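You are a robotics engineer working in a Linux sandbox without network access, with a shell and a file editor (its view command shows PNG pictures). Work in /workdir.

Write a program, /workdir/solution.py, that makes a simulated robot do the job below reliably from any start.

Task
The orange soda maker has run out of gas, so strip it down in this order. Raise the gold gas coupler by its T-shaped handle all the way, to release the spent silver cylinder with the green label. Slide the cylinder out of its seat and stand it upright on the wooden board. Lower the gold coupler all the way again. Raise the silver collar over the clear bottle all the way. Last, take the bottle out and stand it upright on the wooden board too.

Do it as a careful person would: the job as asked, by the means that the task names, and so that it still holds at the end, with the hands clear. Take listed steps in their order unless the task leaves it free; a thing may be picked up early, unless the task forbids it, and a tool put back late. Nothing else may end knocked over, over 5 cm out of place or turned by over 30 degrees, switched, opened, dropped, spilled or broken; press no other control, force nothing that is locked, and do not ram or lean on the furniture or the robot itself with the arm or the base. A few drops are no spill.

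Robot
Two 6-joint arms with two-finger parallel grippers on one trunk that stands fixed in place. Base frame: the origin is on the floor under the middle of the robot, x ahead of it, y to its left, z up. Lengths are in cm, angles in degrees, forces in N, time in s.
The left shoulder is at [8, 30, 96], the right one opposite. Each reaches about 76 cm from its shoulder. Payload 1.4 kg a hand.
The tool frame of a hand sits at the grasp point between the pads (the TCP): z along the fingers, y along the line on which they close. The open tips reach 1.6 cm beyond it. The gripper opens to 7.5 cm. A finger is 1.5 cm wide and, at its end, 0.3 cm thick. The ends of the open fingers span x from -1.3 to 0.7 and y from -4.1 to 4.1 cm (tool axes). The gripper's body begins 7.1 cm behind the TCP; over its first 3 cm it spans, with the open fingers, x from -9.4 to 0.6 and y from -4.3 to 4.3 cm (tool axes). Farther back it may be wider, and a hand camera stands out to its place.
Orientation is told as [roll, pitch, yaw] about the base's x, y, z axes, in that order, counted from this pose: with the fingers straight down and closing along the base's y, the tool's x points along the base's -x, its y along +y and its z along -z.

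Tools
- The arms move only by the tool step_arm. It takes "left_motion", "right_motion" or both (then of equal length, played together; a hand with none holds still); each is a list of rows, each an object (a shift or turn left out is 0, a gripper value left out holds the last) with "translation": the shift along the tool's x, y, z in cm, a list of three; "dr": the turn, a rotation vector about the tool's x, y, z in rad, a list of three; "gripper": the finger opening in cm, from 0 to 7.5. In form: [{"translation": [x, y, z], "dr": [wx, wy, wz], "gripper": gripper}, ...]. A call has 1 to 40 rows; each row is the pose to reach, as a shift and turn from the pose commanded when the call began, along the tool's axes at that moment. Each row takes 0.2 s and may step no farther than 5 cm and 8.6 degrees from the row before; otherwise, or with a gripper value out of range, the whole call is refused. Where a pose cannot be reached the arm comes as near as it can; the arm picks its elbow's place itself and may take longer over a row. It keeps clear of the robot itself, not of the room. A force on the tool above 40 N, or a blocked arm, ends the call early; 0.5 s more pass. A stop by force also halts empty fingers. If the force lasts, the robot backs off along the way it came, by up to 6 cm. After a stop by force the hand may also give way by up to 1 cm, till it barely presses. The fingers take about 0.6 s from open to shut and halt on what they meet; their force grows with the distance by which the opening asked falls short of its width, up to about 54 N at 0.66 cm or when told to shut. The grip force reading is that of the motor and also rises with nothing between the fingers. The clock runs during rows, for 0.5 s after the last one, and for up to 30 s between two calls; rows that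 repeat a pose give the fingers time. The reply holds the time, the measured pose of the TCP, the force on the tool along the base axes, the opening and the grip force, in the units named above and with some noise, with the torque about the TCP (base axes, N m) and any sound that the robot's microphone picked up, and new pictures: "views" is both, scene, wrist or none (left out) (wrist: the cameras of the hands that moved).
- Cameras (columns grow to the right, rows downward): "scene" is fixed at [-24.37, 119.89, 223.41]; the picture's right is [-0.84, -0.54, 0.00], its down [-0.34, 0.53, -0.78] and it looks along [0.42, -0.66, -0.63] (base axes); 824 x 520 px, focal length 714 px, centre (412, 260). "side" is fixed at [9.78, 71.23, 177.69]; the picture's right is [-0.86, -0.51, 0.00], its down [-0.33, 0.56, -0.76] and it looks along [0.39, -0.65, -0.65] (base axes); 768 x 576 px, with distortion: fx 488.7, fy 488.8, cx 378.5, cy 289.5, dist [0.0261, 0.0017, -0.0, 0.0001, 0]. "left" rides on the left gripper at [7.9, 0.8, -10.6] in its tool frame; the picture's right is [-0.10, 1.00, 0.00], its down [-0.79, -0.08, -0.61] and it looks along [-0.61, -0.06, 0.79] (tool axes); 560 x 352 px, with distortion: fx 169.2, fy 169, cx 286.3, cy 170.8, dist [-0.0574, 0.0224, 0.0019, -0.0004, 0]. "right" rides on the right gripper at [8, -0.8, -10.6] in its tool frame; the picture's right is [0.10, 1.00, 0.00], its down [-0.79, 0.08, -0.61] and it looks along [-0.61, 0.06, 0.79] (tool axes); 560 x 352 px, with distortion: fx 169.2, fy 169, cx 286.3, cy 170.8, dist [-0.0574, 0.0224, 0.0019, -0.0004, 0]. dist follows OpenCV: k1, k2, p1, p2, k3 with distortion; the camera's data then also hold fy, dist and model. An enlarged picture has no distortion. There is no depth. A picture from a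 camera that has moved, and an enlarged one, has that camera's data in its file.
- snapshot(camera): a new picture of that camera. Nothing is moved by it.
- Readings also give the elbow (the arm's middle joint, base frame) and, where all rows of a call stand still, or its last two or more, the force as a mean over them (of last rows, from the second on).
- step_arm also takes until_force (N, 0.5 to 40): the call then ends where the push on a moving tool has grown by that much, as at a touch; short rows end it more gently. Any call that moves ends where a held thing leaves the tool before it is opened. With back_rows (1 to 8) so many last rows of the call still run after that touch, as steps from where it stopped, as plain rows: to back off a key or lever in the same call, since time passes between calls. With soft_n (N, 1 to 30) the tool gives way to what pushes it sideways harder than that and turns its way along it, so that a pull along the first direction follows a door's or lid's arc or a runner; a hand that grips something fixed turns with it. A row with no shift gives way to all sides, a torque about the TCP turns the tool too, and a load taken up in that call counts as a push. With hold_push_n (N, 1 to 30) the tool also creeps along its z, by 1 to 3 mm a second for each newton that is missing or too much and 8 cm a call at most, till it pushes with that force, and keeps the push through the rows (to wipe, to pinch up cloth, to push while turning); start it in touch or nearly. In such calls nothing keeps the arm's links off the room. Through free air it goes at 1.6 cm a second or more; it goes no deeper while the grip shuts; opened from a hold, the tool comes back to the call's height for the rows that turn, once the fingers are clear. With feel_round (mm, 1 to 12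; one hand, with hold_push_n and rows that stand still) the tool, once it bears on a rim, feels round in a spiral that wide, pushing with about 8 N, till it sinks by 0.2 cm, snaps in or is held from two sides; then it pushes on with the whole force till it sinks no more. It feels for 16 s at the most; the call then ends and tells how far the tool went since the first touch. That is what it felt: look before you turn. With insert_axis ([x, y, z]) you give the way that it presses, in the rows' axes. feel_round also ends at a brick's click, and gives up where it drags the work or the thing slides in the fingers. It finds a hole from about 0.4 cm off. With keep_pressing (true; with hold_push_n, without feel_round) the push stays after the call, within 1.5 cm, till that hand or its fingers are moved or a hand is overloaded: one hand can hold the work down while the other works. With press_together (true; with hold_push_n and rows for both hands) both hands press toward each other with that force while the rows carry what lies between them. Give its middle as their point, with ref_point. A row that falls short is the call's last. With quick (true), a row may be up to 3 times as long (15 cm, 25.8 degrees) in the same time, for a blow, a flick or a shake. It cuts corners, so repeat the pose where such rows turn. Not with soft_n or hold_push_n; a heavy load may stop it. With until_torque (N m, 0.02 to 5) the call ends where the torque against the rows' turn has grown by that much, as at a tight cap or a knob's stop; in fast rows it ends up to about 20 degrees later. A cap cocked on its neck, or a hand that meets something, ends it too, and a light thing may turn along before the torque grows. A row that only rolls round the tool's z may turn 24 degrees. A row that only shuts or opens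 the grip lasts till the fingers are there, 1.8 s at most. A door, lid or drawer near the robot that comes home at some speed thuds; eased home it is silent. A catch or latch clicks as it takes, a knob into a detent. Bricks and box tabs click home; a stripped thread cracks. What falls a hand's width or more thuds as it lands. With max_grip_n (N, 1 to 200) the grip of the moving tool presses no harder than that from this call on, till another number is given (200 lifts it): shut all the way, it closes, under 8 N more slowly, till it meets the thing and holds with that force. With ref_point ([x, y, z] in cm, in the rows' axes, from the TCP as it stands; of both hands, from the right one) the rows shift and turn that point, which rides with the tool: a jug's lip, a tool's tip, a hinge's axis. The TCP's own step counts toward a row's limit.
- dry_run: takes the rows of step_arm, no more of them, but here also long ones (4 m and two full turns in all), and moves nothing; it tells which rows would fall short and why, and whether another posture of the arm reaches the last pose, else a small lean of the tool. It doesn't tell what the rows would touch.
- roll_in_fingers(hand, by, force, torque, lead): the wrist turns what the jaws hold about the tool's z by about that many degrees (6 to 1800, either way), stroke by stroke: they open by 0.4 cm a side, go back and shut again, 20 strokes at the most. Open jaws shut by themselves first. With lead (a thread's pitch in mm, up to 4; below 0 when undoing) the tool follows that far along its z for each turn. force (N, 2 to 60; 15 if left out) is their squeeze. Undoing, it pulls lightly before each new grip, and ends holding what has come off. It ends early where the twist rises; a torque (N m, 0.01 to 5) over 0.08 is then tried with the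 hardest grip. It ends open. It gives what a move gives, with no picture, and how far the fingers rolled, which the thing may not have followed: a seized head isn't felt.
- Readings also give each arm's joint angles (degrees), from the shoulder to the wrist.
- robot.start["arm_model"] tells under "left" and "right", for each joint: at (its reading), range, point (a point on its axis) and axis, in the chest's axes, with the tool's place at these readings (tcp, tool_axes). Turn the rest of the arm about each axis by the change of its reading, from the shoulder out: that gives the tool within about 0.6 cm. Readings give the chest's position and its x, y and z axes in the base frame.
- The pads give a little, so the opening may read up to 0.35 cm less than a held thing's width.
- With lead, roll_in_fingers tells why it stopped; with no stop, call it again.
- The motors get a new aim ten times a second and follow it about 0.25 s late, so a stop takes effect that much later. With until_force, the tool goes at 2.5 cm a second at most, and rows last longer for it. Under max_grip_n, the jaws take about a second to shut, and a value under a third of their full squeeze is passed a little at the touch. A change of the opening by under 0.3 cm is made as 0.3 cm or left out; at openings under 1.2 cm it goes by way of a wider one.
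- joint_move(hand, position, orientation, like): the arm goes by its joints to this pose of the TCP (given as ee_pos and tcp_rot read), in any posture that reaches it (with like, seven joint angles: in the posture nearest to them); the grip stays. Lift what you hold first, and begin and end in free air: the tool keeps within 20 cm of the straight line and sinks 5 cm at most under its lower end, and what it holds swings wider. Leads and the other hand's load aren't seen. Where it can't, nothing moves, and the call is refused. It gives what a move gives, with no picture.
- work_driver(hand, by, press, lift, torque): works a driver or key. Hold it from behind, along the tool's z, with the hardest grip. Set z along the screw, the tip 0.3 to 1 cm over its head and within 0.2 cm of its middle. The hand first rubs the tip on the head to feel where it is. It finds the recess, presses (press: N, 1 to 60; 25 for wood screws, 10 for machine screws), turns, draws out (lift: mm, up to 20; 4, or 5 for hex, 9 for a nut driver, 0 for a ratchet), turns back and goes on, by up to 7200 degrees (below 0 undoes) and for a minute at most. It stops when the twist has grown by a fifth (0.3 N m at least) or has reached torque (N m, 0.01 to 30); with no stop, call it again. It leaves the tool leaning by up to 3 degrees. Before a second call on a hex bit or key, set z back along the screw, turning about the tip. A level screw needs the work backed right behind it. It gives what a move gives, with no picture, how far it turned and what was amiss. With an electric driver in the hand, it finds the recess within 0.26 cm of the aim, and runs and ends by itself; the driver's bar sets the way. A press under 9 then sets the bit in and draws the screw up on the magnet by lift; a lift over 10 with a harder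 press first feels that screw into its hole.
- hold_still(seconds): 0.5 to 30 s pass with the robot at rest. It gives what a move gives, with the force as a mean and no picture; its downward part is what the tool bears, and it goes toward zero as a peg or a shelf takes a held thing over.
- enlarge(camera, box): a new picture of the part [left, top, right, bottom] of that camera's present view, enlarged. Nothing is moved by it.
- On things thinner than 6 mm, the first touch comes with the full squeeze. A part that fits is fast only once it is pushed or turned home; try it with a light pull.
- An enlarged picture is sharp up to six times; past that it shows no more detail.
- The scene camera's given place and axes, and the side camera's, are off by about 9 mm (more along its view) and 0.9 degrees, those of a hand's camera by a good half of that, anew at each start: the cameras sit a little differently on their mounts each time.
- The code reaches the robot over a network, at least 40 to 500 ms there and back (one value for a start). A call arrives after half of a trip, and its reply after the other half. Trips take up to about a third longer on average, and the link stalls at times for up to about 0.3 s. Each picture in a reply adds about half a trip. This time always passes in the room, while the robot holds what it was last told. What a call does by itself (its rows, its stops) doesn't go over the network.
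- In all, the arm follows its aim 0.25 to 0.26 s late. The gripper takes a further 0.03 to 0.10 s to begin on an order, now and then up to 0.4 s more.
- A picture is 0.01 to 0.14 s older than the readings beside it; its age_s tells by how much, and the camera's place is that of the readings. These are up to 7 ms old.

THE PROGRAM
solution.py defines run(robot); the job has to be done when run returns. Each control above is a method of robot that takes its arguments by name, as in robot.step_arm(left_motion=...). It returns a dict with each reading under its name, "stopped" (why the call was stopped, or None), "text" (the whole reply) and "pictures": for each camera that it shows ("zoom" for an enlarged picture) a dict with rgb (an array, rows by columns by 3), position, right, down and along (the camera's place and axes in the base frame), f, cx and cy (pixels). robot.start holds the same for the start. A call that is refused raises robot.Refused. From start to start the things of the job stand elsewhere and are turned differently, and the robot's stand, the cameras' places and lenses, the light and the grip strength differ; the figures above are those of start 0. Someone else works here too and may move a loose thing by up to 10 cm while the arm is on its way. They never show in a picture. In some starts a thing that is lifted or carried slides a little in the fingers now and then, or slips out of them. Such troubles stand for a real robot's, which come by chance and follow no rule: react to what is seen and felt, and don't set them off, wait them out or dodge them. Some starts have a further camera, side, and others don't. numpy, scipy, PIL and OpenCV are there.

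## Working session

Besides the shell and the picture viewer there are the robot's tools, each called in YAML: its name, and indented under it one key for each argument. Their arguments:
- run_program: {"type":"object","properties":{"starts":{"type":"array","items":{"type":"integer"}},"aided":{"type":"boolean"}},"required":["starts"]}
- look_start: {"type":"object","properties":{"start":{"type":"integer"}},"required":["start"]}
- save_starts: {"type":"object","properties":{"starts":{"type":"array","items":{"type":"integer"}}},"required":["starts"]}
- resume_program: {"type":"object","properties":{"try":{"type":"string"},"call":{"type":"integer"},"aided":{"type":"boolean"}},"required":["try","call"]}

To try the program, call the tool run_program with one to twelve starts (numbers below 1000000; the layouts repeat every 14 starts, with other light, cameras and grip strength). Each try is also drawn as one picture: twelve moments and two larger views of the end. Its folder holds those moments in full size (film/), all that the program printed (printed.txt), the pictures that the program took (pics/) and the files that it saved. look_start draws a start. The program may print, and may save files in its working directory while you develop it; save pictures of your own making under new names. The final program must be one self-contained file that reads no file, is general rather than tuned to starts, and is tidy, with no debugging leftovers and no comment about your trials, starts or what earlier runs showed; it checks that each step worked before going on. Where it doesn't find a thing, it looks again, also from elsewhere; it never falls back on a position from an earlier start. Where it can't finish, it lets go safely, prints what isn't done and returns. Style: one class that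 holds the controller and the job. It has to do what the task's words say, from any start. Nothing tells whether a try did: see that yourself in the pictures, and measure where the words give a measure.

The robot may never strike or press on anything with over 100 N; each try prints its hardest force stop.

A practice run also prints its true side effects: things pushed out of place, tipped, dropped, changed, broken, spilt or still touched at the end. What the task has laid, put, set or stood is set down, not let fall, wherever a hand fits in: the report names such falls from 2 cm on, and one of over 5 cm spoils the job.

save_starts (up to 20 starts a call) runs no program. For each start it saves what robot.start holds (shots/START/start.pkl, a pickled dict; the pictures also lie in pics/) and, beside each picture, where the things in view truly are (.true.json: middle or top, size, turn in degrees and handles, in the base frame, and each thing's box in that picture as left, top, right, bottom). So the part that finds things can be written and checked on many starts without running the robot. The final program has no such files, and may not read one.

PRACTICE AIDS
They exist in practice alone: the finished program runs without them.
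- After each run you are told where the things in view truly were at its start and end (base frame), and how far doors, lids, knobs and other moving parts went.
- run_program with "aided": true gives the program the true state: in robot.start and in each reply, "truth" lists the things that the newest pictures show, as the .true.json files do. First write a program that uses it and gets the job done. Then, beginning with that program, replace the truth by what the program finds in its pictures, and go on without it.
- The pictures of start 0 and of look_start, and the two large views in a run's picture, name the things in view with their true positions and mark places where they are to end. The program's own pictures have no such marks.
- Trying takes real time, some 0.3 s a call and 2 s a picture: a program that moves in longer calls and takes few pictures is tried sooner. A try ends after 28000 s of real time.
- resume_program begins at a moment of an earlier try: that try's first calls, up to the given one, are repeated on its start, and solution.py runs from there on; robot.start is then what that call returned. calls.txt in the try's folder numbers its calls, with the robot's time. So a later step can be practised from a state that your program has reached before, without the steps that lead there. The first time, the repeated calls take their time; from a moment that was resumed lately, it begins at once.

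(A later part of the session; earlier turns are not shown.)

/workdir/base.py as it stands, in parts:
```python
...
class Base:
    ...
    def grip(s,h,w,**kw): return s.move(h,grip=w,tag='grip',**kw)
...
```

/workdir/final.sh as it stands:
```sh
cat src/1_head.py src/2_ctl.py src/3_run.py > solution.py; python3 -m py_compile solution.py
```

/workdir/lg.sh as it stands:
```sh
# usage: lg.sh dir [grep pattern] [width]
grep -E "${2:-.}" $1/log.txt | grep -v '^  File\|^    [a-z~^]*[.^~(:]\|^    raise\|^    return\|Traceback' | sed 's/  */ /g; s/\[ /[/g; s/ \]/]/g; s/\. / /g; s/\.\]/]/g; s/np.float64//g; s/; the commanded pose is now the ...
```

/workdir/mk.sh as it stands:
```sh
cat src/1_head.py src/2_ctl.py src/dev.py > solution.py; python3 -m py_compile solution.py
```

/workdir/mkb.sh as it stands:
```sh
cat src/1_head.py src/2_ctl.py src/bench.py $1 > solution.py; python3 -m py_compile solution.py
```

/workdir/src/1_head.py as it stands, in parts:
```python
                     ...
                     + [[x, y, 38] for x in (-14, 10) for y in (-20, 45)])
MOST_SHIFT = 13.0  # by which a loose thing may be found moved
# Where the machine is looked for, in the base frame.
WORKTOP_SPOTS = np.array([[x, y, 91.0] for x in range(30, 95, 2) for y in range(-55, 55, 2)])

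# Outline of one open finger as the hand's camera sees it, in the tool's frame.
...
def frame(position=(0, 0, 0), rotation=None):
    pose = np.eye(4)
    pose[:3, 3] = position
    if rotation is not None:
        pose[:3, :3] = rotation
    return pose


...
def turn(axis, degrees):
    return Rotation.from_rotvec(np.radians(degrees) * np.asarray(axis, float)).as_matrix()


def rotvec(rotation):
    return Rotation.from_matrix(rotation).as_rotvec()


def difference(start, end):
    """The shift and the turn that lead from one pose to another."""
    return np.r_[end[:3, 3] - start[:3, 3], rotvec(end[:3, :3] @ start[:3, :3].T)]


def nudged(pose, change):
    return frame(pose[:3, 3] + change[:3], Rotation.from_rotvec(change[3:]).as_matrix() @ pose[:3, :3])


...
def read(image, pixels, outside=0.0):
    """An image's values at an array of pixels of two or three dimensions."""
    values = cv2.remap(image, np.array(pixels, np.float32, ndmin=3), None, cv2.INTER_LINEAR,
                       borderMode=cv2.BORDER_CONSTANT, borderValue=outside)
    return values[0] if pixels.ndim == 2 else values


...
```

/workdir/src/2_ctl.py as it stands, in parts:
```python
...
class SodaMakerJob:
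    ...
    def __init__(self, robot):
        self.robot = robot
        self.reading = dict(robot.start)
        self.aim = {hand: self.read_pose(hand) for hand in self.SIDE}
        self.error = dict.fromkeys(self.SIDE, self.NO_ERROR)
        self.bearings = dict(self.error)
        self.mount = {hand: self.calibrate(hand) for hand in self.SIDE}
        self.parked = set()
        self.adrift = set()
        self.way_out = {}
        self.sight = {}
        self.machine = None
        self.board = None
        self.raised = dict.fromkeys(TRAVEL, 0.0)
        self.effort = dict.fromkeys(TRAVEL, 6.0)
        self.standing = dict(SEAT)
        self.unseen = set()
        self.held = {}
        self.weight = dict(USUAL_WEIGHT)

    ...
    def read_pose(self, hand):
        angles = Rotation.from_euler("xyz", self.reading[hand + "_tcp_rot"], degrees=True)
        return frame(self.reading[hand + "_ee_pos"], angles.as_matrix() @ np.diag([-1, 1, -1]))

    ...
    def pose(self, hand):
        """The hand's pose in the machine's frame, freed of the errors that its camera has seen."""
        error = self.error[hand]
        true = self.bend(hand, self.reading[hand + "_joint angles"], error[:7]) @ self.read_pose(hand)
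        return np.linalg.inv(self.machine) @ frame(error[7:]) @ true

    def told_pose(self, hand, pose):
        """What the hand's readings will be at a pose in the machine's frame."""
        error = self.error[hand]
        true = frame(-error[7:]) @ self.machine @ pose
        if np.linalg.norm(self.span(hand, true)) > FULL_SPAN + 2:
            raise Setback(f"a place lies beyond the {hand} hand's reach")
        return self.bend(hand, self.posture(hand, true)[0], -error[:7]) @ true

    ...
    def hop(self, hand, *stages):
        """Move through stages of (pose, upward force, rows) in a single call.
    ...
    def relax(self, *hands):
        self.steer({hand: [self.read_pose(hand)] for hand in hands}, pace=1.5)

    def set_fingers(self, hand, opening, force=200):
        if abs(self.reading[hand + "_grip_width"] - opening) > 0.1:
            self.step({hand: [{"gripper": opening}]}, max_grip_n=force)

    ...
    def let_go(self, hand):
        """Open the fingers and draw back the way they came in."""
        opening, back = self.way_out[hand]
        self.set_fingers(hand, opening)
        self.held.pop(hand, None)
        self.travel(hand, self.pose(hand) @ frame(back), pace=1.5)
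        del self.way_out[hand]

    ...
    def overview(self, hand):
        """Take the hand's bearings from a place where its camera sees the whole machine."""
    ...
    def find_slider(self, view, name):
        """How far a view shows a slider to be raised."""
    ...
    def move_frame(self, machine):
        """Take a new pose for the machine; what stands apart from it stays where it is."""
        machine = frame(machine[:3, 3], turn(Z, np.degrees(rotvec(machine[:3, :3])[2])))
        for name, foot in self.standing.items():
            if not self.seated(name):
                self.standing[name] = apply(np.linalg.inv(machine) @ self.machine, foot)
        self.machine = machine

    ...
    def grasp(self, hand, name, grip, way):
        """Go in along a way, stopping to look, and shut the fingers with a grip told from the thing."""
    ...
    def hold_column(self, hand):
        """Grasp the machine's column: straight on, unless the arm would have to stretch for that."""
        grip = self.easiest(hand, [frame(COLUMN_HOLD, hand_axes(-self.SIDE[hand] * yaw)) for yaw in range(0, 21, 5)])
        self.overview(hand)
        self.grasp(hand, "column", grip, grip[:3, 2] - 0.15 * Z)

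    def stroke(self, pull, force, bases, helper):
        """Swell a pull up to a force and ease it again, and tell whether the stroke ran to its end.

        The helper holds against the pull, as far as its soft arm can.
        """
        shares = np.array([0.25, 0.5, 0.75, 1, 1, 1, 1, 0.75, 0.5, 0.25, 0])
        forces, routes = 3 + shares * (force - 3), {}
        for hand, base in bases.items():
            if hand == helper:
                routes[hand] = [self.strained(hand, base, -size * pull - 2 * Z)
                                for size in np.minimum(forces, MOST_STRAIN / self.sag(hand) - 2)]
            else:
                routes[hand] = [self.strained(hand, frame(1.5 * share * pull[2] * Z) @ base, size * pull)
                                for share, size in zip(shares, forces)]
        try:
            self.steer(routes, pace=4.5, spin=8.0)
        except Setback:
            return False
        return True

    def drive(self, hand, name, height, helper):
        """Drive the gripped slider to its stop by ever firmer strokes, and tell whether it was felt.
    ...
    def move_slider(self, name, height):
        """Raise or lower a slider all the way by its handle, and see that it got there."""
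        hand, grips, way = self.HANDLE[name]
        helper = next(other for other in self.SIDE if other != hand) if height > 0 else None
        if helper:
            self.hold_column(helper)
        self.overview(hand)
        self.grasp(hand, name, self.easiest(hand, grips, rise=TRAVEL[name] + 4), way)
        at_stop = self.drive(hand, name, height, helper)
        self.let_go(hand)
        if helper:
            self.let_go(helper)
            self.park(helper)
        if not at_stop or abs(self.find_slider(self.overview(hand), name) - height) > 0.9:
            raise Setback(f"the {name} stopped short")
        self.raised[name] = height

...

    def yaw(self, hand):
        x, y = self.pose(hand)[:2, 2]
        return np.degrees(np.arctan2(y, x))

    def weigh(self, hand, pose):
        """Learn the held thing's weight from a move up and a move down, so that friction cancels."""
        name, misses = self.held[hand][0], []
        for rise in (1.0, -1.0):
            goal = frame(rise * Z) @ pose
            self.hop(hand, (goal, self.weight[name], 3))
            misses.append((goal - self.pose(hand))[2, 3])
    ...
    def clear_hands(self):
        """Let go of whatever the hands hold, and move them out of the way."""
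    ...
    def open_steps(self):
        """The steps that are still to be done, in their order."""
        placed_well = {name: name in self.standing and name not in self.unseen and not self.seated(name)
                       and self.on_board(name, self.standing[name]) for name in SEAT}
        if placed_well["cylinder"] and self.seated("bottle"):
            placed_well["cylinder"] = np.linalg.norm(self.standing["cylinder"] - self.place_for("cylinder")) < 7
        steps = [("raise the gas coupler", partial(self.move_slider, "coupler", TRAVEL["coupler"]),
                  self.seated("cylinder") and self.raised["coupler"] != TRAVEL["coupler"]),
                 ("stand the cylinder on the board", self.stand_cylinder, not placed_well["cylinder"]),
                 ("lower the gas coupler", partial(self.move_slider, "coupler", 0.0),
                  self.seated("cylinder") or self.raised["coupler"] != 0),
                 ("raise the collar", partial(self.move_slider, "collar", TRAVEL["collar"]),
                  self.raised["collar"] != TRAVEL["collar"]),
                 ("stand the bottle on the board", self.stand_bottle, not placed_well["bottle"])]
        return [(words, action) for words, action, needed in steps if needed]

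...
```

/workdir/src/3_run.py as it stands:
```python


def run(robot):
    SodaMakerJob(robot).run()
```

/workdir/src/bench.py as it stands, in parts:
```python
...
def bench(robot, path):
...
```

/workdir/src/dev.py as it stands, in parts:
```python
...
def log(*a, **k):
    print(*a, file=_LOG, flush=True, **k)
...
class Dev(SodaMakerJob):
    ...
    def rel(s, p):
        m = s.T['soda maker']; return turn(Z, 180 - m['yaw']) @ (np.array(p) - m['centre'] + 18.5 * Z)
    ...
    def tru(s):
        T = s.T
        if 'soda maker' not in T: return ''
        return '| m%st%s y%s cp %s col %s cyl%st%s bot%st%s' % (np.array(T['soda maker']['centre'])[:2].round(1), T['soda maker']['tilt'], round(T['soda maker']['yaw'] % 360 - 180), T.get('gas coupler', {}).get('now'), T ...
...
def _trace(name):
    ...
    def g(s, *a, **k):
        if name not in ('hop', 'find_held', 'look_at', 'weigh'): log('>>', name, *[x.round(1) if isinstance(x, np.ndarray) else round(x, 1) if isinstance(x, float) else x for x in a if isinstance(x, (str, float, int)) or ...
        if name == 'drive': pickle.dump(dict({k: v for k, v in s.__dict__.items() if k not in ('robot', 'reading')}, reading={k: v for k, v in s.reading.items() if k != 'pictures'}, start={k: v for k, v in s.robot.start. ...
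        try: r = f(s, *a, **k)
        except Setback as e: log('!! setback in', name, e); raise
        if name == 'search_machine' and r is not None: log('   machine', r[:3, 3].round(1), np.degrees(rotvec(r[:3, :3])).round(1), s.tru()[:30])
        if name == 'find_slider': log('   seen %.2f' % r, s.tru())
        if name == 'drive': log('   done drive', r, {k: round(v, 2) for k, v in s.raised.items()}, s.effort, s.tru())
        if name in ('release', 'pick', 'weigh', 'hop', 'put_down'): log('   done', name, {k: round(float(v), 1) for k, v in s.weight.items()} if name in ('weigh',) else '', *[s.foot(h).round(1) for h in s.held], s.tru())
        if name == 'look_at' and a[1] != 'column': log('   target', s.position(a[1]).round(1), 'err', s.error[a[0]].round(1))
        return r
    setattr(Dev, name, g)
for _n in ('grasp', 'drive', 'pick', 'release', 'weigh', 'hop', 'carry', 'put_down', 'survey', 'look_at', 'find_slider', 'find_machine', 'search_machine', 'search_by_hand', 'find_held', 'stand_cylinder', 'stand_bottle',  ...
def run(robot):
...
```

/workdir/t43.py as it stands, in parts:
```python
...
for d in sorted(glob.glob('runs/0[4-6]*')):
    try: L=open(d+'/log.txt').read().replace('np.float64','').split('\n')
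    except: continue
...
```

```bash
cd /workdir && cp src/1_head.py src/1_head_v10.py && cp src/2_ctl.py src/2_ctl_v10.py && python3 - <<'EOF'
p='src/1_head.py'; s=open(p).read()
s=s.replace('''MOST_SHIFT = 13.0  # by which a loose thing may be found moved
''','''MOST_SHIFT = 13.0  # by which a loose thing may be found moved
MOST_DRIFT = 3.0  # by which the machine may be left slid out of its place
EASING = 6.0  # N of the machine's weight that a hand takes to slide it
''')
open(p,'w').write(s)
p='src/2_ctl.py'; s=open(p).read()
def rep(a,b):
    global s
    assert s.count(a)==1,a
    s=s.replace(a,b)
rep('''        self.way_out = {}
''','''        self.way_out = {}
        self.on_column = {}
''')
rep('''        self.machine = None
        self.board = None
''','''        self.machine = None
        self.home = np.eye(4)  # where the machine stood before it slid under the hands
        self.board = None
''')
rep('''    def yaw(self, hand):
        x, y = self.pose(hand)[:2, 2]
        return np.degrees(np.arctan2(y, x))

''','')
rep('''    def told_pose(self, hand, pose):
''','''    def yaw(self, hand):
        x, y = self.pose(hand)[:2, 2]
        return np.degrees(np.arctan2(y, x))

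    def from_above(self, hand):
        """The hand's place and yaw on the worktop."""
        return frame(self.pose(hand)[:3, 3] * [1, 1, 0], turn(Z, self.yaw(hand)))

    def told_pose(self, hand, pose):
''')
rep('''        opening, back = self.way_out[hand]
        self.set_fingers(hand, opening)
''','''        opening, back = self.way_out[hand]
        if hand in self.on_column:
            self.home = self.on_column.pop(hand) @ np.linalg.inv(self.from_above(hand)) @ self.home
        self.set_fingers(hand, opening)
''')
rep('''        self.grasp(hand, "column", grip, grip[:3, 2] - 0.15 * Z)
''','''        self.grasp(hand, "column", grip, grip[:3, 2] - 0.15 * Z)
        self.on_column[hand] = self.from_above(hand)

    def return_machine(self, hand):
        """Slide the machine back to where it stood, making up for what its friction holds back."""
        self.hold_column(hand)
        goal = aim = self.home @ self.pose(hand)
        for _ in range(4):
            self.hop(hand, (self.pose(hand), EASING, 4), (aim, EASING, 10), (aim, -1.0, 4))
            miss = difference(self.pose(hand), goal) * [1, 1, 0, 0, 0, 0]
            if np.linalg.norm(miss) < 1.0:
                break
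            aim = nudged(aim, miss)
        self.relax(hand)
        self.let_go(hand)
''')
rep('''        at_stop = self.drive(hand, name, height, helper)
''','''        leeway = 0.55 if height - self.raised[name] > 1 else 0.9  # a long pull tilts the machine and feigns progress
        at_stop = self.drive(hand, name, height, helper)
''')
rep('''        if not at_stop or abs(self.find_slider(self.overview(hand), name) - height) > 0.9:
''','''        if not at_stop or (height - self.find_slider(self.overview(hand), name)) * (1 if helper else -1) > leeway:
''')
rep('''                 ("stand the bottle on the board", self.stand_bottle, not placed_well["bottle"])]
''','''                 ("stand the bottle on the board", self.stand_bottle, not placed_well["bottle"]),
                 ("slide the soda maker back to its place", partial(self.return_machine, "right"),
                  np.linalg.norm(self.home[:3, 3]) > MOST_DRIFT)]
''')
open(p,'w').write(s)
p='src/dev.py'; s=open(p).read()
rep("'stand_bottle', 'move_slider')","'stand_bottle', 'move_slider', 'return_machine')")
rep("if name == 'drive': pickle","if name in ('drive', 'return_machine'): pickle")
rep("        if name == 'find_slider':","        if name in ('survey', 'return_machine'): log('   home', s.home[:2, 3].round(1), round(np.degrees(rotvec(s.home[:3, :3])[2])), 'true', s.rel(s.__dict__.setdefault('m0', np.array(s.T['soda maker']['centre'])))[:2].round(1), round(180 - s.T['soda maker']['yaw'] % 360))\n        if name == 'find_slider':")
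open(p,'w').write(s)
EOF
sh mk.sh
```

```text
(no output)
```

run_program:
  starts: [2010,1026,66,32]
  aided: true

```text
start 2010: the program ran to its end; ended at 643 s after 318 calls; force stops 1, the hardest at 40 N; side effects: none; picture: runs/071_start2010/film.png
truly, at the start (base frame, cm): gas coupler middle [60.7, -22.5, 121.3], slid to -0.0 (shut 0.0, open 5.2); gas cylinder middle [63.0, -22.5, 106.2], turned 180.0 degrees; wooden board middle [60.6, 20.7, 92.1], turned -90.0 degrees; soda maker collar middle [63.0, -6.6, 116.6], slid to 4.5 (shut 0.0, open 4.5); soda bottle middle [63.0, -7.8, 103.8], turned 180.0 degrees; milk jug middle [65.3, 47.1, 96.0], turned -80.0 degrees; dish cloth middle [58.2, -58.2, 91.1], its own corners [[48.8, -48.4, 91.1], [48.3, -67.1, 91.1], [67.1, -67.7, 91.1], [67.6, -49.1, 91.1]], 100% lying open; cutlery drawer middle [70.7, 18.0, 77.1], slid to 0.0 (shut 0.0, open 41.0); soda maker middle [63.0, -14.0, 109.5], turned 180.0 degrees; candle drawer middle [70.4, -47.0, 76.9], slid to 0.0 (shut 0.0, open 41.0); ice drawer middle [73.0, -48.0, 95.5], slid to 0.0 (shut 0.0, open 14.0); ice button middle [67.5, -42.0, 113.0], slid to -0.0 (shut 0.0, open 0.2); wrapping drawer middle [70.7, 18.0, 61.2], slid to 0.0 (shut 0.0, open 41.0)
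truly, at the end (base frame, cm): gas coupler middle [60.6, -19.9, 121.3], slid to -0.0 (shut 0.0, open 5.2); gas cylinder middle [66.1, 23.9, 106.8], turned -167.0 degrees; wooden board middle [60.6, 20.9, 92.1], turned -90.0 degrees; soda maker collar middle [65.0, -4.4, 121.1], slid to 0.02 (shut 0.0, open 4.5); soda bottle middle [56.8, 12.2, 104.4], turned 170.0 degrees
truly, parts that move: gas coupler slides from 0 (shut) to 52 (open) mm: -0 at the start, -0 to 52 on the way, -0 at the end; soda maker collar slides from 0 (shut) to 45 (open) mm: 45 at the start, -0 to 45 on the way, 0.2 at the end; cutlery drawer slides from 0 (shut) to 410 (open) mm: 0 at the start, 0 to 0 on the way, 0 at the end; candle drawer slides from 0 (shut) to 410 (open) mm: 0 at the start, 0 to 0 on the way, 0 at the end; ice drawer slides from 0 (shut) to 140 (open) mm: 0 at the start, 0 to 0 on the way, 0 at the end; ice button slides from 0 (shut) to 2 (open) mm: -0 at the start, -0 to -0 on the way, -0 at the end; wrapping drawer slides from 0 (shut) to 410 (open) mm: 0 at the start, 0 to 0 on the way, 0 at the end; fizz button slides from 0 (shut) to 2 (open) mm: -0 at the start, -0 to -0 on the way, -0 at the end
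Setback: stopped in row 15 (left hand): the held thing left the tool; the commanded pose is now the measured one
Setback: stopped in row 10 (left hand): the held thing left the tool; the commanded pose is now the measured one
Setback: the collar stopped short
The soda maker is stripped down.

start 1026: the program ran to its end; ended at 562 s after 261 calls; force stops 8, the hardest at 40 N; side effects: none; picture: runs/071_start1026/film.png
truly, at the start (base frame, cm): gas coupler middle [65.7, -12.5, 121.3], slid to -0.0 (shut 0.0, open 5.2); gas cylinder middle [68.0, -12.5, 106.2], turned 180.0 degrees; wooden board middle [67.7, 29.8, 92.1], turned 179.0 degrees; soda maker collar middle [68.0, 3.4, 116.6], slid to 4.5 (shut 0.0, open 4.5); soda bottle middle [68.0, 2.2, 103.8], turned 180.0 degrees; dish cloth middle [63.2, -48.2, 91.1], its own corners [[53.8, -38.4, 91.1], [53.3, -57.1, 91.1], [72.1, -57.7, 91.1], [72.6, -39.1, 91.1]], 100% lying open; cutlery drawer middle [75.7, 28.0, 77.1], slid to 0.0 (shut 0.0, open 41.0); candle drawer middle [75.4, -37.0, 76.9], slid to 0.0 (shut 0.0, open 41.0); ice drawer middle [78.0, -38.0, 95.5], slid to 0.0 (shut 0.0, open 14.0); ice button middle [72.5, -32.0, 113.0], slid to -0.0 (shut 0.0, open 0.2); milk jug middle [70.3, 57.1, 96.0], turned -80.0 degrees; soda maker middle [68.0, -4.0, 109.5], turned 180.0 degrees
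truly, at the end (base frame, cm): gas coupler middle [65.0, -11.3, 121.3], slid to -0.0 (shut 0.0, open 5.2); gas cylinder middle [70.6, 34.0, 106.8], turned -159.0 degrees; wooden board middle [67.7, 29.8, 92.1], turned 179.0 degrees; soda maker collar middle [67.1, 4.7, 121.1], slid to 0.01 (shut 0.0, open 4.5); soda bottle middle [58.8, 24.0, 104.4], turned -176.0 degrees
truly, parts that move: gas coupler slides from 0 (shut) to 52 (open) mm: -0 at the start, -0 to 52 on the way, -0 at the end; soda maker collar slides from 0 (shut) to 45 (open) mm: 45 at the start, -0 to 45 on the way, 0.1 at the end; cutlery drawer slides from 0 (shut) to 410 (open) mm: 0 at the start, 0 to 0 on the way, 0 at the end; candle drawer slides from 0 (shut) to 410 (open) mm: 0 at the start, 0 to 0 on the way, 0 at the end; ice drawer slides from 0 (shut) to 140 (open) mm: 0 at the start, 0 to 0 on the way, 0 at the end; ice button slides from 0 (shut) to 2 (open) mm: -0 at the start, -0 to -0 on the way, -0 at the end; fizz button slides from 0 (shut) to 2 (open) mm: -0 at the start, -0 to -0 on the way, -0 at the end; froth button slides from 0 (shut) to 2 (open) mm: -0 at the start, -0 to -0 on the way, -0 at the end
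Setback: the collar stopped short
The soda maker is stripped down.

start 66: the program ran to its end; ended at 397 s after 207 calls; force stops 0; side effects: none; picture: runs/071_start66/film.png
truly, at the start (base frame, cm): gas coupler middle [65.7, -12.5, 121.3], slid to -0.0 (shut 0.0, open 5.2); gas cylinder middle [68.0, -12.5, 106.2], turned 180.0 degrees; wooden board middle [64.1, 28.2, 92.1], turned -88.0 degrees; soda maker collar middle [68.0, 3.4, 116.6], slid to 4.5 (shut 0.0, open 4.5); soda bottle middle [68.0, 2.2, 103.8], turned 180.0 degrees; dish cloth middle [63.2, -48.2, 91.1], its own corners [[53.8, -38.4, 91.1], [53.3, -57.1, 91.1], [72.1, -57.7, 91.1], [72.6, -39.1, 91.1]], 100% lying open; cutlery drawer middle [75.7, 28.0, 77.1], slid to 0.0 (shut 0.0, open 41.0); candle drawer middle [75.4, -37.0, 76.9], slid to 0.0 (shut 0.0, open 41.0); ice drawer middle [78.0, -38.0, 95.5], slid to 0.0 (shut 0.0, open 14.0); ice button middle [72.5, -32.0, 113.0], slid to -0.0 (shut 0.0, open 0.2); milk jug middle [70.3, 57.1, 96.0], turned -80.0 degrees; soda maker middle [68.0, -4.0, 109.5], turned 180.0 degrees
truly, at the end (base frame, cm): gas coupler middle [66.4, -11.1, 121.3], slid to -0.0 (shut 0.0, open 5.2); gas cylinder middle [68.8, 35.4, 106.8], turned -156.0 degrees; wooden board middle [64.1, 28.6, 92.1], turned -88.0 degrees; soda maker collar middle [68.1, 4.9, 121.1], slid to 0.01 (shut 0.0, open 4.5); soda bottle middle [60.2, 22.6, 104.4], turned -177.0 degrees
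truly, parts that move: gas coupler slides from 0 (shut) to 52 (open) mm: -0 at the start, -0 to 52 on the way, -0 at the end; soda maker collar slides from 0 (shut) to 45 (open) mm: 45 at the start, -0 to 45 on the way, 0.1 at the end; cutlery drawer slides from 0 (shut) to 410 (open) mm: 0 at the start, 0 to 0 on the way, 0 at the end; candle drawer slides from 0 (shut) to 410 (open) mm: 0 at the start, 0 to 0 on the way, 0 at the end; ice drawer slides from 0 (shut) to 140 (open) mm: 0 at the start, 0 to 0 on the way, 0 at the end; ice button slides from 0 (shut) to 2 (open) mm: -0 at the start, -0 to -0 on the way, -0 at the end; fizz button slides from 0 (shut) to 2 (open) mm: -0 at the start, -0 to -0 on the way, -0 at the end; froth button slides from 0 (shut) to 2 (open) mm: -0 at the start, -0 to -0 on the way, -0 at the end
The soda maker is stripped down.

start 32: the program ran to its end; ended at 394 s after 208 calls; force stops 0; side effects: none; picture: runs/071_start32/film.png
truly, at the start (base frame, cm): gas coupler middle [65.7, -12.5, 121.3], slid to -0.0 (shut 0.0, open 5.2); gas cylinder middle [68.0, -12.5, 106.2], turned 180.0 degrees; wooden board middle [67.7, 29.8, 92.1], turned 179.0 degrees; soda maker collar middle [68.0, 3.4, 116.6], slid to 4.5 (shut 0.0, open 4.5); soda bottle middle [68.0, 2.2, 103.8], turned 180.0 degrees; dish cloth middle [63.2, -48.2, 91.1], its own corners [[53.8, -38.4, 91.1], [53.3, -57.1, 91.1], [72.1, -57.7, 91.1], [72.6, -39.1, 91.1]], 100% lying open; cutlery drawer middle [75.7, 28.0, 77.1], slid to 0.0 (shut 0.0, open 41.0); candle drawer middle [75.4, -37.0, 76.9], slid to 0.0 (shut 0.0, open 41.0); ice drawer middle [78.0, -38.0, 95.5], slid to 0.0 (shut 0.0, open 14.0); ice button middle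 [72.5, -32.0, 113.0], slid to -0.0 (shut 0.0, open 0.2); milk jug middle [70.3, 57.1, 96.0], turned -80.0 degrees; soda maker middle [68.0, -4.0, 109.5], turned 180.0 degrees
truly, at the end (base frame, cm): gas coupler middle [66.5, -11.5, 121.3], slid to -0.0 (shut 0.0, open 5.2); gas cylinder middle [68.5, 35.3, 106.8], turned -155.0 degrees; wooden board middle [67.7, 29.8, 92.1], turned 179.0 degrees; soda maker collar middle [68.0, 4.6, 121.1], slid to 0.01 (shut 0.0, open 4.5); soda bottle middle [58.4, 23.8, 104.4], turned -177.0 degrees
truly, parts that move: gas coupler slides from 0 (shut) to 52 (open) mm: -0 at the start, -0 to 52 on the way, -0 at the end; soda maker collar slides from 0 (shut) to 45 (open) mm: 45 at the start, -0 to 45 on the way, 0.1 at the end; cutlery drawer slides from 0 (shut) to 410 (open) mm: 0 at the start, 0 to 0 on the way, 0 at the end; candle drawer slides from 0 (shut) to 410 (open) mm: 0 at the start, 0 to 0 on the way, 0 at the end; ice drawer slides from 0 (shut) to 140 (open) mm: 0 at the start, 0 to 0 on the way, 0 at the end; ice button slides from 0 (shut) to 2 (open) mm: -0 at the start, -0 to -0 on the way, -0 at the end; fizz button slides from 0 (shut) to 2 (open) mm: -0 at the start, -0 to -0 on the way, -0 at the end; froth button slides from 0 (shut) to 2 (open) mm: -0 at the start, -0 to -0 on the way, -0 at the end
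The soda maker is stripped down.
```

```bash
cd /workdir && for d in runs/071_*; do echo $d; sh lg.sh $d 'home|done drive|  seen|return_machine' 200 | sed 's/cyl\[.*//' | uniq; done
```

```text
runs/071_start1026
 home [0 0] 0 true [0 0] 0
 done drive True {'coupler': (5.41), 'collar': 0.0} {'coupler': 24.0, 'collar': 6.0} | m[67.4 -5.9]t1 y-4 cp 5.2 col 4.5 
 seen 5.63 | m[67.2 -5.9]t0 y-4 cp 5.2 col 4.5 
 home [0.6 1.8] 3 true [0.7 2] 4
 home [0.6 1.8] 3 true [0.8 2] 4
 done drive True {'coupler': (-0.05), 'collar': 0.0} {'coupler': 24.0, 'collar': 6.0} | m[67.4 -5.4]t1 y-3 cp -0.0 col 4.5 
 seen 0.56 | m[67.8 -5.4]t0 y-3 cp -0.0 col 4.5 
 home [0.6 1.8] 3 true [0.1 1.4] 3
 done drive False {'coupler': 0.0, 'collar': (3.74)} {'coupler': 24.0, 'collar': 30.0} | m[67.7 -3.9]t2 y-1 cp -0.0 col 1.29 
 home [1.1 0.3] -1 true [0.7 -0.1] 1
 seen 2.94 | m[67.3 -3.9]t0 y-1 cp -0.0 col 1.28 
 seen 2.90 | m[67.3 -3.9]t0 y-1 cp -0.0 col 1.28 
 done drive True {'coupler': 0.0, 'collar': (4.53)} {'coupler': 24.0, 'collar': 30.0} | m[67.3 -2.8]t1 y1 cp -0.0 col -0.0 
 seen 4.31 | m[67.2 -2.7]t0 y1 cp -0.0 col 0.0 
 home [1.1 -0.7] -2 true [0.8 -1.3] -1
runs/071_start2010
 home [0 0] 0 true [0 0] 0
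 done drive True {'coupler': (5.37), 'collar': 0.0} {'coupler': 21.0, 'collar': 6.0} | m[64 -14.4]t0 y-10 cp 5.2 col 4.5 
 seen 5.41 | m[64 -14.4]t0 y-10 cp 5.2 col 4.5 
 home [-0 0.3] -2 true [-1.1 0.2] 10
 home [-0 0.3] -2 true [-1 0.2] 10
 done drive True {'coupler': (-0.05), 'collar': 0.0} {'coupler': 21.0, 'collar': 6.0} | m[64.2 -14]t1 y-9 cp -0.0 col 4.5 
 seen 0.43 | m[64.4 -14.1]t0 y-9 cp -0.0 col 4.5 
 home [-0 0.3] -2 true [-1.4 -0.1] 9
 done drive False {'coupler': 0.0, 'collar': (2.03)} {'coupler': 21.0, 'collar': 30.0} | m[65 -12]t1 y-6 cp -0.0 col 2.96 
 home [-0.3 -1.7] -7 true [-1.7 -2.2] 6
 seen 0.97 | m[64.9 -12]t0 y-6 cp -0.0 col 2.96 
 seen 1.06 | m[64.9 -12]t0 y-6 cp -0.0 col 2.97 
 done drive True {'coupler': 0.0, 'collar': (4.41)} {'coupler': 21.0, 'collar': 36.0} | m[64.7 -10.2]t1 y-2 cp -0.0 col -0.0 
 seen 4.22 | m[64.6 -10.2]t0 y-3 cp -0.0 col 0.0 
 home [-0.2 -3.3] -12 true [-1.4 -3.9] 3
>> return_machine right @297
 home [0.4 -1.6] -7 true [-0.7 -2.3] 8
runs/071_start32
 home [0 0] 0 true [0 0] 0
 done drive True {'coupler': (5.4), 'collar': 0.0} {'coupler': 21.0, 'collar': 6.0} | m[68.1 -4.6]t0 y-1 cp 5.2 col 4.5 
 seen 5.27 | m[68 -4.6]t0 y-1 cp 5.2 col 4.5 
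 home [-0 0.6] 0 true [-0 0.6] 1
 home [-0 0.6] 0 true [0.1 0.6] 1
 done drive True {'coupler': (-0.06), 'collar': 0.0} {'coupler': 21.0, 'collar': 6.0} | m[68.3 -4.2]t1 y0 cp -0.0 col 4.5 
 seen 0.28 | m[68.5 -4.2]t0 y0 cp -0.0 col 4.5 
 home [-0 0.6] 0 true [-0.5 0.2] 0
 done drive True {'coupler': 0.0, 'collar': (4.86)} {'coupler': 21.0, 'collar': 36.0} | m[68.6 -2.8]t1 y3 cp -0.0 col 0.01 
 seen 4.19 | m[68.3 -2.9]t0 y3 cp -0.0 col 0.0 
 home [-0.1 -0.6] -3 true [-0.4 -1.1] -3
runs/071_start66
 home [0 0] 0 true [0 0] 0
 done drive True {'coupler': (5.35), 'collar': 0.0} {'coupler': 18.0, 'collar': 6.0} | m[68 -4.5]t0 y-1 cp 5.2 col 4.5 
 seen 5.42 | m[67.9 -4.6]t0 y-1 cp 5.2 col 4.5 
 home [0 0.6] 0 true [0.1 0.6] 1
 done drive True {'coupler': (-0.0), 'collar': 0.0} {'coupler': 18.0, 'collar': 6.0} | m[68.2 -4.4]t0 y-1 cp -0.0 col 4.5 
 seen 0.44 | m[68.2 -4.4]t0 y-1 cp -0.0 col 4.5 
 home [0 0.6] 0 true [-0.2 0.4] 1
 done drive True {'coupler': 0.0, 'collar': (5.07)} {'coupler': 18.0, 'collar': 36.0} | m[68.5 -2.5]t1 y3 cp -0.0 col -0.0 
 seen 4.20 | m[68.4 -2.5]t0 y2 cp -0.0 col 0.0 
 home [-0.2 -1.2] -3 true [-0.5 -1.5] -2
```

```bash
cd /workdir && awk '/>> return_machine/{f=1} f' runs/071_start2010/log.txt | grep -v '^   fit\|^   target' | sed 's/  */ /g; s/\[ /[/g; s/ \]/]/g; s/\. / /g; s/\.\]/]/g; s/np.float64//g; s/cp .*//' | cut -c1-170 | tail -22; ls runs/071_start2010/state*
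```

```text
304 615s r n1 [-15.5 -1.9 13.9] [0 21 0] lag [0.3 0.3 0.3] F[-3 -3 0] w7.19 | m[64.6 -10.2]t0 y-3 
305 617s r n4 [-8.1 -1.2 14.1] [0 -1 1] lag [0.2 -0.3 -0.6] F[-3 0 3] w7.19 | m[64.6 -10.2]t0 y-3 
306 618s r n1 [-8.1 -1.2 14.1] [0 -1 1] lag [0.2 -0.2 -0.6] F[-1 0 2] w7.19 | m[64.6 -10.2]t0 y-3 
307 619s r n1 [-7.3 -1.9 13.2] [0 0 0] lag [0.1 -0.1 -0.6] F[0 1 2] w7.19 | m[64.6 -10.2]t0 y-3 
308 621s r n5 [-3.4 -1.8 12.2] [0 0 0] lag [0.3 -0.1 -0.3] F[-6 -2 1] w7.19 | m[64.6 -10.2]t0 y-3 
309 622s r n1 [-3.2 -1.9 12.5] [0 0 0] lag [0.3 0 -0.3] F[-7 -3 0] w7.19 | m[64.6 -10.2]t0 y-3 
310 623s r n1 [-3.1 -2 12.5] [0 0 0] lag [0.2 0.2 -0.3] F[-6 -2 0] w5.31 | m[64.6 -10.2]t0 y-3 
311 628s r n18 [-3.8 -2.3 12.5] [-6 1 0] lag [-0 -2.3 -0.7] F[2 1 3] w5.31 | m[64.1 -10.6]t0 y-7 
 done hop | m[64.1 -10.6]t0 y-7 
312 632s r n18 [-3.7 -3.7 12.5] [-5 0 0] lag [-0 -3.3 -0.7] F[3 5 2] w5.31 | m[64 -11.8]t0 y-8 
 done hop | m[64 -11.8]t0 y-8 
313 633s r n3 [-3.8 -3.4 12.6] [-5 0 0] lag [0.1 -0.3 -0.1] F[3 2 0] w5.31 | m[64 -11.8]t0 y-8 
314 634s r n1 [-3.8 -3.4 12.5] [-5 0 0] lag [0 -0.3 -0] F[-2 -1 -1] w7.19 | m[64 -11.8]t0 y-8 
315 637s r n8 [-14.4 -2.6 13.8] [-5 1 -1] lag [-0.3 -0.1 0.4] F[6 4 -1] w7.19 | m[64 -11.8]t0 y-8 
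 home [0.4 -1.6] -7 true [-0.7 -2.3] 8
316 643s r n26 [-50.3 -55.6 11.2] [-73 60 0] lag [-0.1 -0.4 0.1] F[1 4 -4] w7.19 | m[64 -11.8]t0 y-8 
>> survey @316
 board318_115 [-7.9 32] 98 q0.59 true [-7.9 31.9] 98 0.1s
 board318_116 [-7.7 31.9] 98 q0.95 true [-7.9 31.9] 98 0.1s
 thing318_118 bottle at [-10.3 22.6 2.2] q0.91 true [-10.5 22.8 2.2] 0.6s
 thing318_120 cylinder at [-2.6 35.6 2.2] q0.70 true [-2.9 35.6 2.2] 0.5s
 home [0.4 -1.6] -7 true [-0.7 -2.3] 8
runs/071_start2010/state028.pkl
runs/071_start2010/state144.pkl
runs/071_start2010/state181.pkl
runs/071_start2010/state242.pkl
runs/071_start2010/state297.pkl
```

View /workdir/runs/071_start2010/film.png

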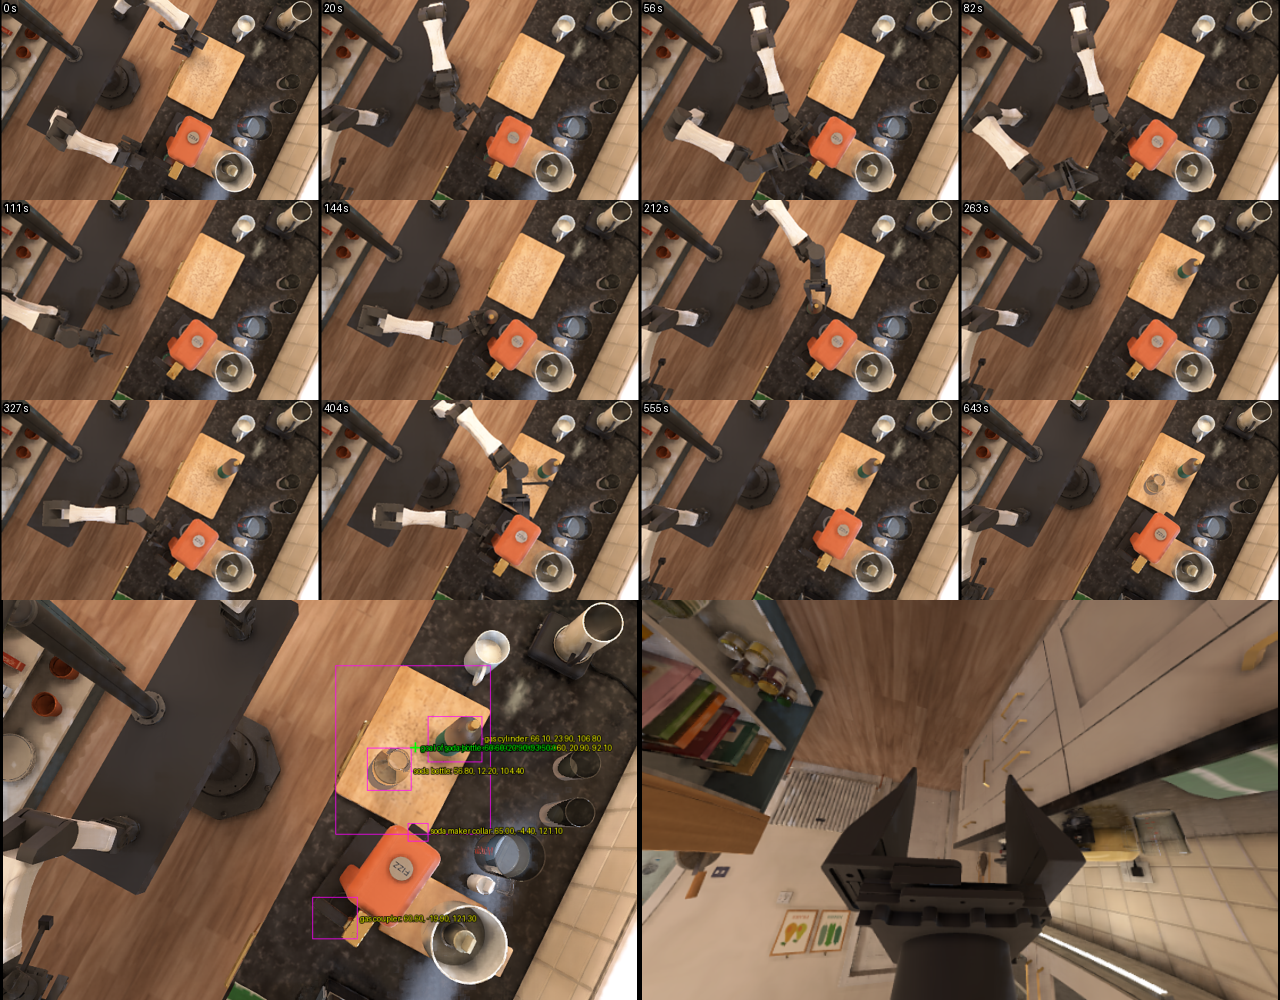

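```bash
cd /workdir && python3 - <<'EOF'
p='src/2_ctl.py'; s=open(p).read()
def rep(a,b):
    global s
    assert s.count(a)==1,a
    s=s.replace(a,b)
rep('''        self.home = np.eye(4)  # where the machine stood before it slid under the hands
''','''        self.drift = np.zeros(3)  # how far the machine has slid while a hand held its column
''')
rep('''            self.home = self.on_column.pop(hand) @ np.linalg.inv(self.from_above(hand)) @ self.home
''','''            self.drift = self.drift + self.slid(hand)
            del self.on_column[hand]
''')
a=s.index('    def return_machine'); b=s.index('    def stroke')
s=s[:a]+'''    def slid(self, hand):
        """How far the machine's middle has slid since the hand took hold of its column."""
        return (self.from_above(hand) @ np.linalg.inv(self.on_column[hand]))[:3, 3]

    def return_machine(self, hand):
        """Slide the machine back to where it stood, making up for what its friction holds back."""
        self.hold_column(hand)
        aim, miss = self.pose(hand), -self.drift
        for _ in range(4):
            aim = frame(miss) @ aim
            self.hop(hand, (self.pose(hand), EASING, 4), (aim, EASING, 10), (aim, -1.0, 4))
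            miss = -self.drift - self.slid(hand)
            if np.linalg.norm(miss) < 1.0:
                break
        self.relax(hand)
        self.let_go(hand)

'''+s[b:]
rep("np.linalg.norm(self.home[:3, 3]) > MOST_DRIFT","np.linalg.norm(self.drift) > MOST_DRIFT")
rep('''        leeway = 0.55 if height - self.raised[name] > 1 else 0.9  # a long pull tilts the machine and feigns progress
''','''        leeway = 0.55 if height - self.raised[name] > 1 else 0.9  # a long lift can feign its end by a tilt
''')
open(p,'w').write(s)
p='src/dev.py'; s=open(p).read()
rep("s.home[:2, 3].round(1), round(np.degrees(rotvec(s.home[:3, :3])[2])),","-s.drift[:2].round(1),")
open(p,'w').write(s)
EOF
cat > e1.py <<'EOF'
def run(robot):
    J, args = bench(robot, '/workdir/runs/071_start2010/state297.pkl')
    hop = J.hop
    def spy(*a):
        hop(*a); print('   hop', J.slid('right'), 'lag', (J.aim['right'] - J.read_pose('right'))[:3, 3], J.tru()[:26])
    J.hop = spy
    for drift in ([1.4, 3.9, 0], [3.5, -2.0, 0], [-4.0, 0.0, 0], [0, 6.0, 0]):
        J.drift = np.array(drift, float); print('drift', drift, J.tru()[:26])
        try: J.return_machine('right')
        except Setback as e: print('setback', e)
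        J.clear_hands(); print(' left', J.drift, J.tru())
        m = J.T['soda maker']; J.move_frame(frame(np.array(m['centre']) - 18.5 * Z, turn(Z, m['yaw'] - 180))); J.error = dict.fromkeys(J.SIDE, J.NO_ERROR)
EOF
sh mkb.sh e1.py
```

```text
(no output)
```

resume_program:
  try: "071_start2010"
  call: 297
  aided: true

```text
start 2010: the program ran to its end; ended at 753 s after 76 calls; force stops 1, the hardest at 40 N; side effects: none; picture: runs/072_start2010/film.png
truly, at the start (base frame, cm): gas coupler middle [60.7, -22.5, 121.3], slid to -0.0 (shut 0.0, open 5.2); gas cylinder middle [63.0, -22.5, 106.2], turned 180.0 degrees; wooden board middle [60.6, 20.7, 92.1], turned -90.0 degrees; soda maker collar middle [63.0, -6.6, 116.6], slid to 4.5 (shut 0.0, open 4.5); soda bottle middle [63.0, -7.8, 103.8], turned 180.0 degrees; milk jug middle [65.3, 47.1, 96.0], turned -80.0 degrees; dish cloth middle [58.2, -58.2, 91.1], its own corners [[48.8, -48.4, 91.1], [48.3, -67.1, 91.1], [67.1, -67.7, 91.1], [67.6, -49.1, 91.1]], 100% lying open; cutlery drawer middle [70.7, 18.0, 77.1], slid to 0.0 (shut 0.0, open 41.0); soda maker middle [63.0, -14.0, 109.5], turned 180.0 degrees; candle drawer middle [70.4, -47.0, 76.9], slid to 0.0 (shut 0.0, open 41.0); ice drawer middle [73.0, -48.0, 95.5], slid to 0.0 (shut 0.0, open 14.0); ice button middle [67.5, -42.0, 113.0], slid to -0.0 (shut 0.0, open 0.2); wrapping drawer middle [70.7, 18.0, 61.2], slid to 0.0 (shut 0.0, open 41.0)
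truly, at the end (base frame, cm): gas coupler middle [60.8, -25.5, 121.3], slid to -0.0 (shut 0.0, open 5.2); gas cylinder middle [66.1, 23.9, 106.8], turned -167.0 degrees; wooden board middle [60.6, 20.9, 92.1], turned -90.0 degrees; soda maker collar middle [62.4, -9.4, 121.1], slid to 0.06 (shut 0.0, open 4.5); soda bottle middle [56.8, 12.2, 104.4], turned 170.0 degrees
truly, parts that move: gas coupler slides from 0 (shut) to 52 (open) mm: -0 at the start, -0 to 52 on the way, -0 at the end; soda maker collar slides from 0 (shut) to 45 (open) mm: 45 at the start, -0 to 45 on the way, 0.6 at the end; cutlery drawer slides from 0 (shut) to 410 (open) mm: 0 at the start, 0 to 0 on the way, 0 at the end; candle drawer slides from 0 (shut) to 410 (open) mm: 0 at the start, 0 to 0 on the way, 0 at the end; ice drawer slides from 0 (shut) to 140 (open) mm: 0 at the start, 0 to 0 on the way, 0 at the end; ice button slides from 0 (shut) to 2 (open) mm: -0 at the start, -0 to -0 on the way, -0 at the end; wrapping drawer slides from 0 (shut) to 410 (open) mm: 0 at the start, 0 to 0 on the way, 0 at the end; fizz button slides from 0 (shut) to 2 (open) mm: -0 at the start, -0 to -0 on the way, -0 at the end
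drift [1.4, 3.9, 0] m[ 64.6 -10.2] t0 y-3 col 
   hop [-1.7 -1.8  0. ] lag [ 0.  -2.  -0.7] m[ 62.9 -11.7] t0 y0 col 0
   hop [-1.6 -3.   0. ] lag [ 0.1 -2.8 -0.7] m[ 63.  -12.9] t0 y2 col 0
 left [-0.3  1.1  0. ] m[ 63.  -12.9] t0 y2 col 0.02 cp -0.0
drift [3.5, -2.0, 0] m[ 63.  -12.9] t0 y2 col 0
   hop [-2.9  0.8  0. ] lag [-0.6  1.1 -0.6] m[ 60.1 -12.6] t0 y-1 col 
   hop [-3.5  1.3  0. ] lag [-0.6  1.7 -0.6] m[ 59.6 -12.2] t0 y-3 col 
 left [ 0.1 -0.9  0. ] m[ 59.6 -12.2] t0 y-3 col 0.04 cp -0.0
drift [-4.0, 0.0, 0] m[ 59.6 -12.2] t0 y-3 col 
   hop [3.4 0.4 0. ] lag [ 0.5 -0.5 -0.8] m[ 62.9 -11.8] t0 y-3 col 
 left [-0.6  0.5  0. ] m[ 62.9 -11.8] t0 y-3 col 0.05 cp -0.0
drift [0, 6.0, 0] m[ 62.9 -11.8] t0 y-3 col 
   hop [-0.5 -2.9  0. ] lag [ 0.  -2.9 -0.7] m[ 62.4 -14.3] t0 y1 col 0
   hop [-0.1 -5.4  0. ] lag [ 0.  -3.4 -0.7] m[ 62.7 -16.9] t0 y3 col 0
 left [-0.2  1.   0. ] m[ 62.7 -16.9] t0 y3 col 0.06 cp -0.0
```

```bash
cd /workdir && sh final.sh && diff solution_v10_final.py solution.py; python3 -m pyflakes solution.py 2>/dev/null; awk 'length>120' solution.py | wc -l; grep -n 'open(\|pickle\|truth' solution.py
```

```text
49a50,51
> MOST_DRIFT = 3.0  # by which the machine may be left slid out of its place
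> EASING = 6.0  # N of the machine's weight that a hand takes to slide it
511a514
>         self.on_column = {}
513a517
>         self.drift = np.zeros(3)  # how far the machine has slid while a hand held its column
561a566,573
>     def yaw(self, hand):
>         x, y = self.pose(hand)[:2, 2]
>         return np.degrees(np.arctan2(y, x))
> 
>     def from_above(self, hand):
>         """The hand's place and yaw on the worktop."""
>         return frame(self.pose(hand)[:3, 3] * [1, 1, 0], turn(Z, self.yaw(hand)))
> 
697a710,712
>         if hand in self.on_column:
>             self.drift = self.drift + self.slid(hand)
>             del self.on_column[hand]
1012a1028,1045
>         self.on_column[hand] = self.from_above(hand)
> 
>     def slid(self, hand):
>         """How far the machine's middle has slid since the hand took hold of its column."""
>         return (self.from_above(hand) @ np.linalg.inv(self.on_column[hand]))[:3, 3]
> 
>     def return_machine(self, hand):
>         """Slide the machine back to where it stood, making up for what its friction holds back."""
>         self.hold_column(hand)
>         aim, miss = self.pose(hand), -self.drift
>         for _ in range(4):
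>             aim = frame(miss) @ aim
>             self.hop(hand, (self.pose(hand), EASING, 4), (aim, EASING, 10), (aim, -1.0, 4))
>             miss = -self.drift - self.slid(hand)
>             if np.linalg.norm(miss) < 1.0:
>                 break
>         self.relax(hand)
>         self.let_go(hand)
1069a1103
>         leeway = 0.55 if height - self.raised[name] > 1 else 0.9  # a long lift can feign its end by a tilt
1075c1109
<         if not at_stop or abs(self.find_slider(self.overview(hand), name) - height) > 0.9:
---
>         if not at_stop or (height - self.find_slider(self.overview(hand), name)) * (1 if helper else -1) > leeway:
1098,1101d1131
<     def yaw(self, hand):
<         x, y = self.pose(hand)[:2, 2]
<         return np.degrees(np.arctan2(y, x))
< 
1227c1257,1259
<                  ("stand the bottle on the board", self.stand_bottle, not placed_well["bottle"])]
---
>                  ("stand the bottle on the board", self.stand_bottle, not placed_well["bottle"]),
>                  ("slide the soda maker back to its place", partial(self.return_machine, "right"),
>                   np.linalg.norm(self.drift) > MOST_DRIFT)]
0
```

```bash
cd /workdir && cp solution.py solution_v11_final.py && cp src/1_head.py src/1_head_v11.py && cp src/2_ctl.py src/2_ctl_v11.py
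```

```text
(no output)
```

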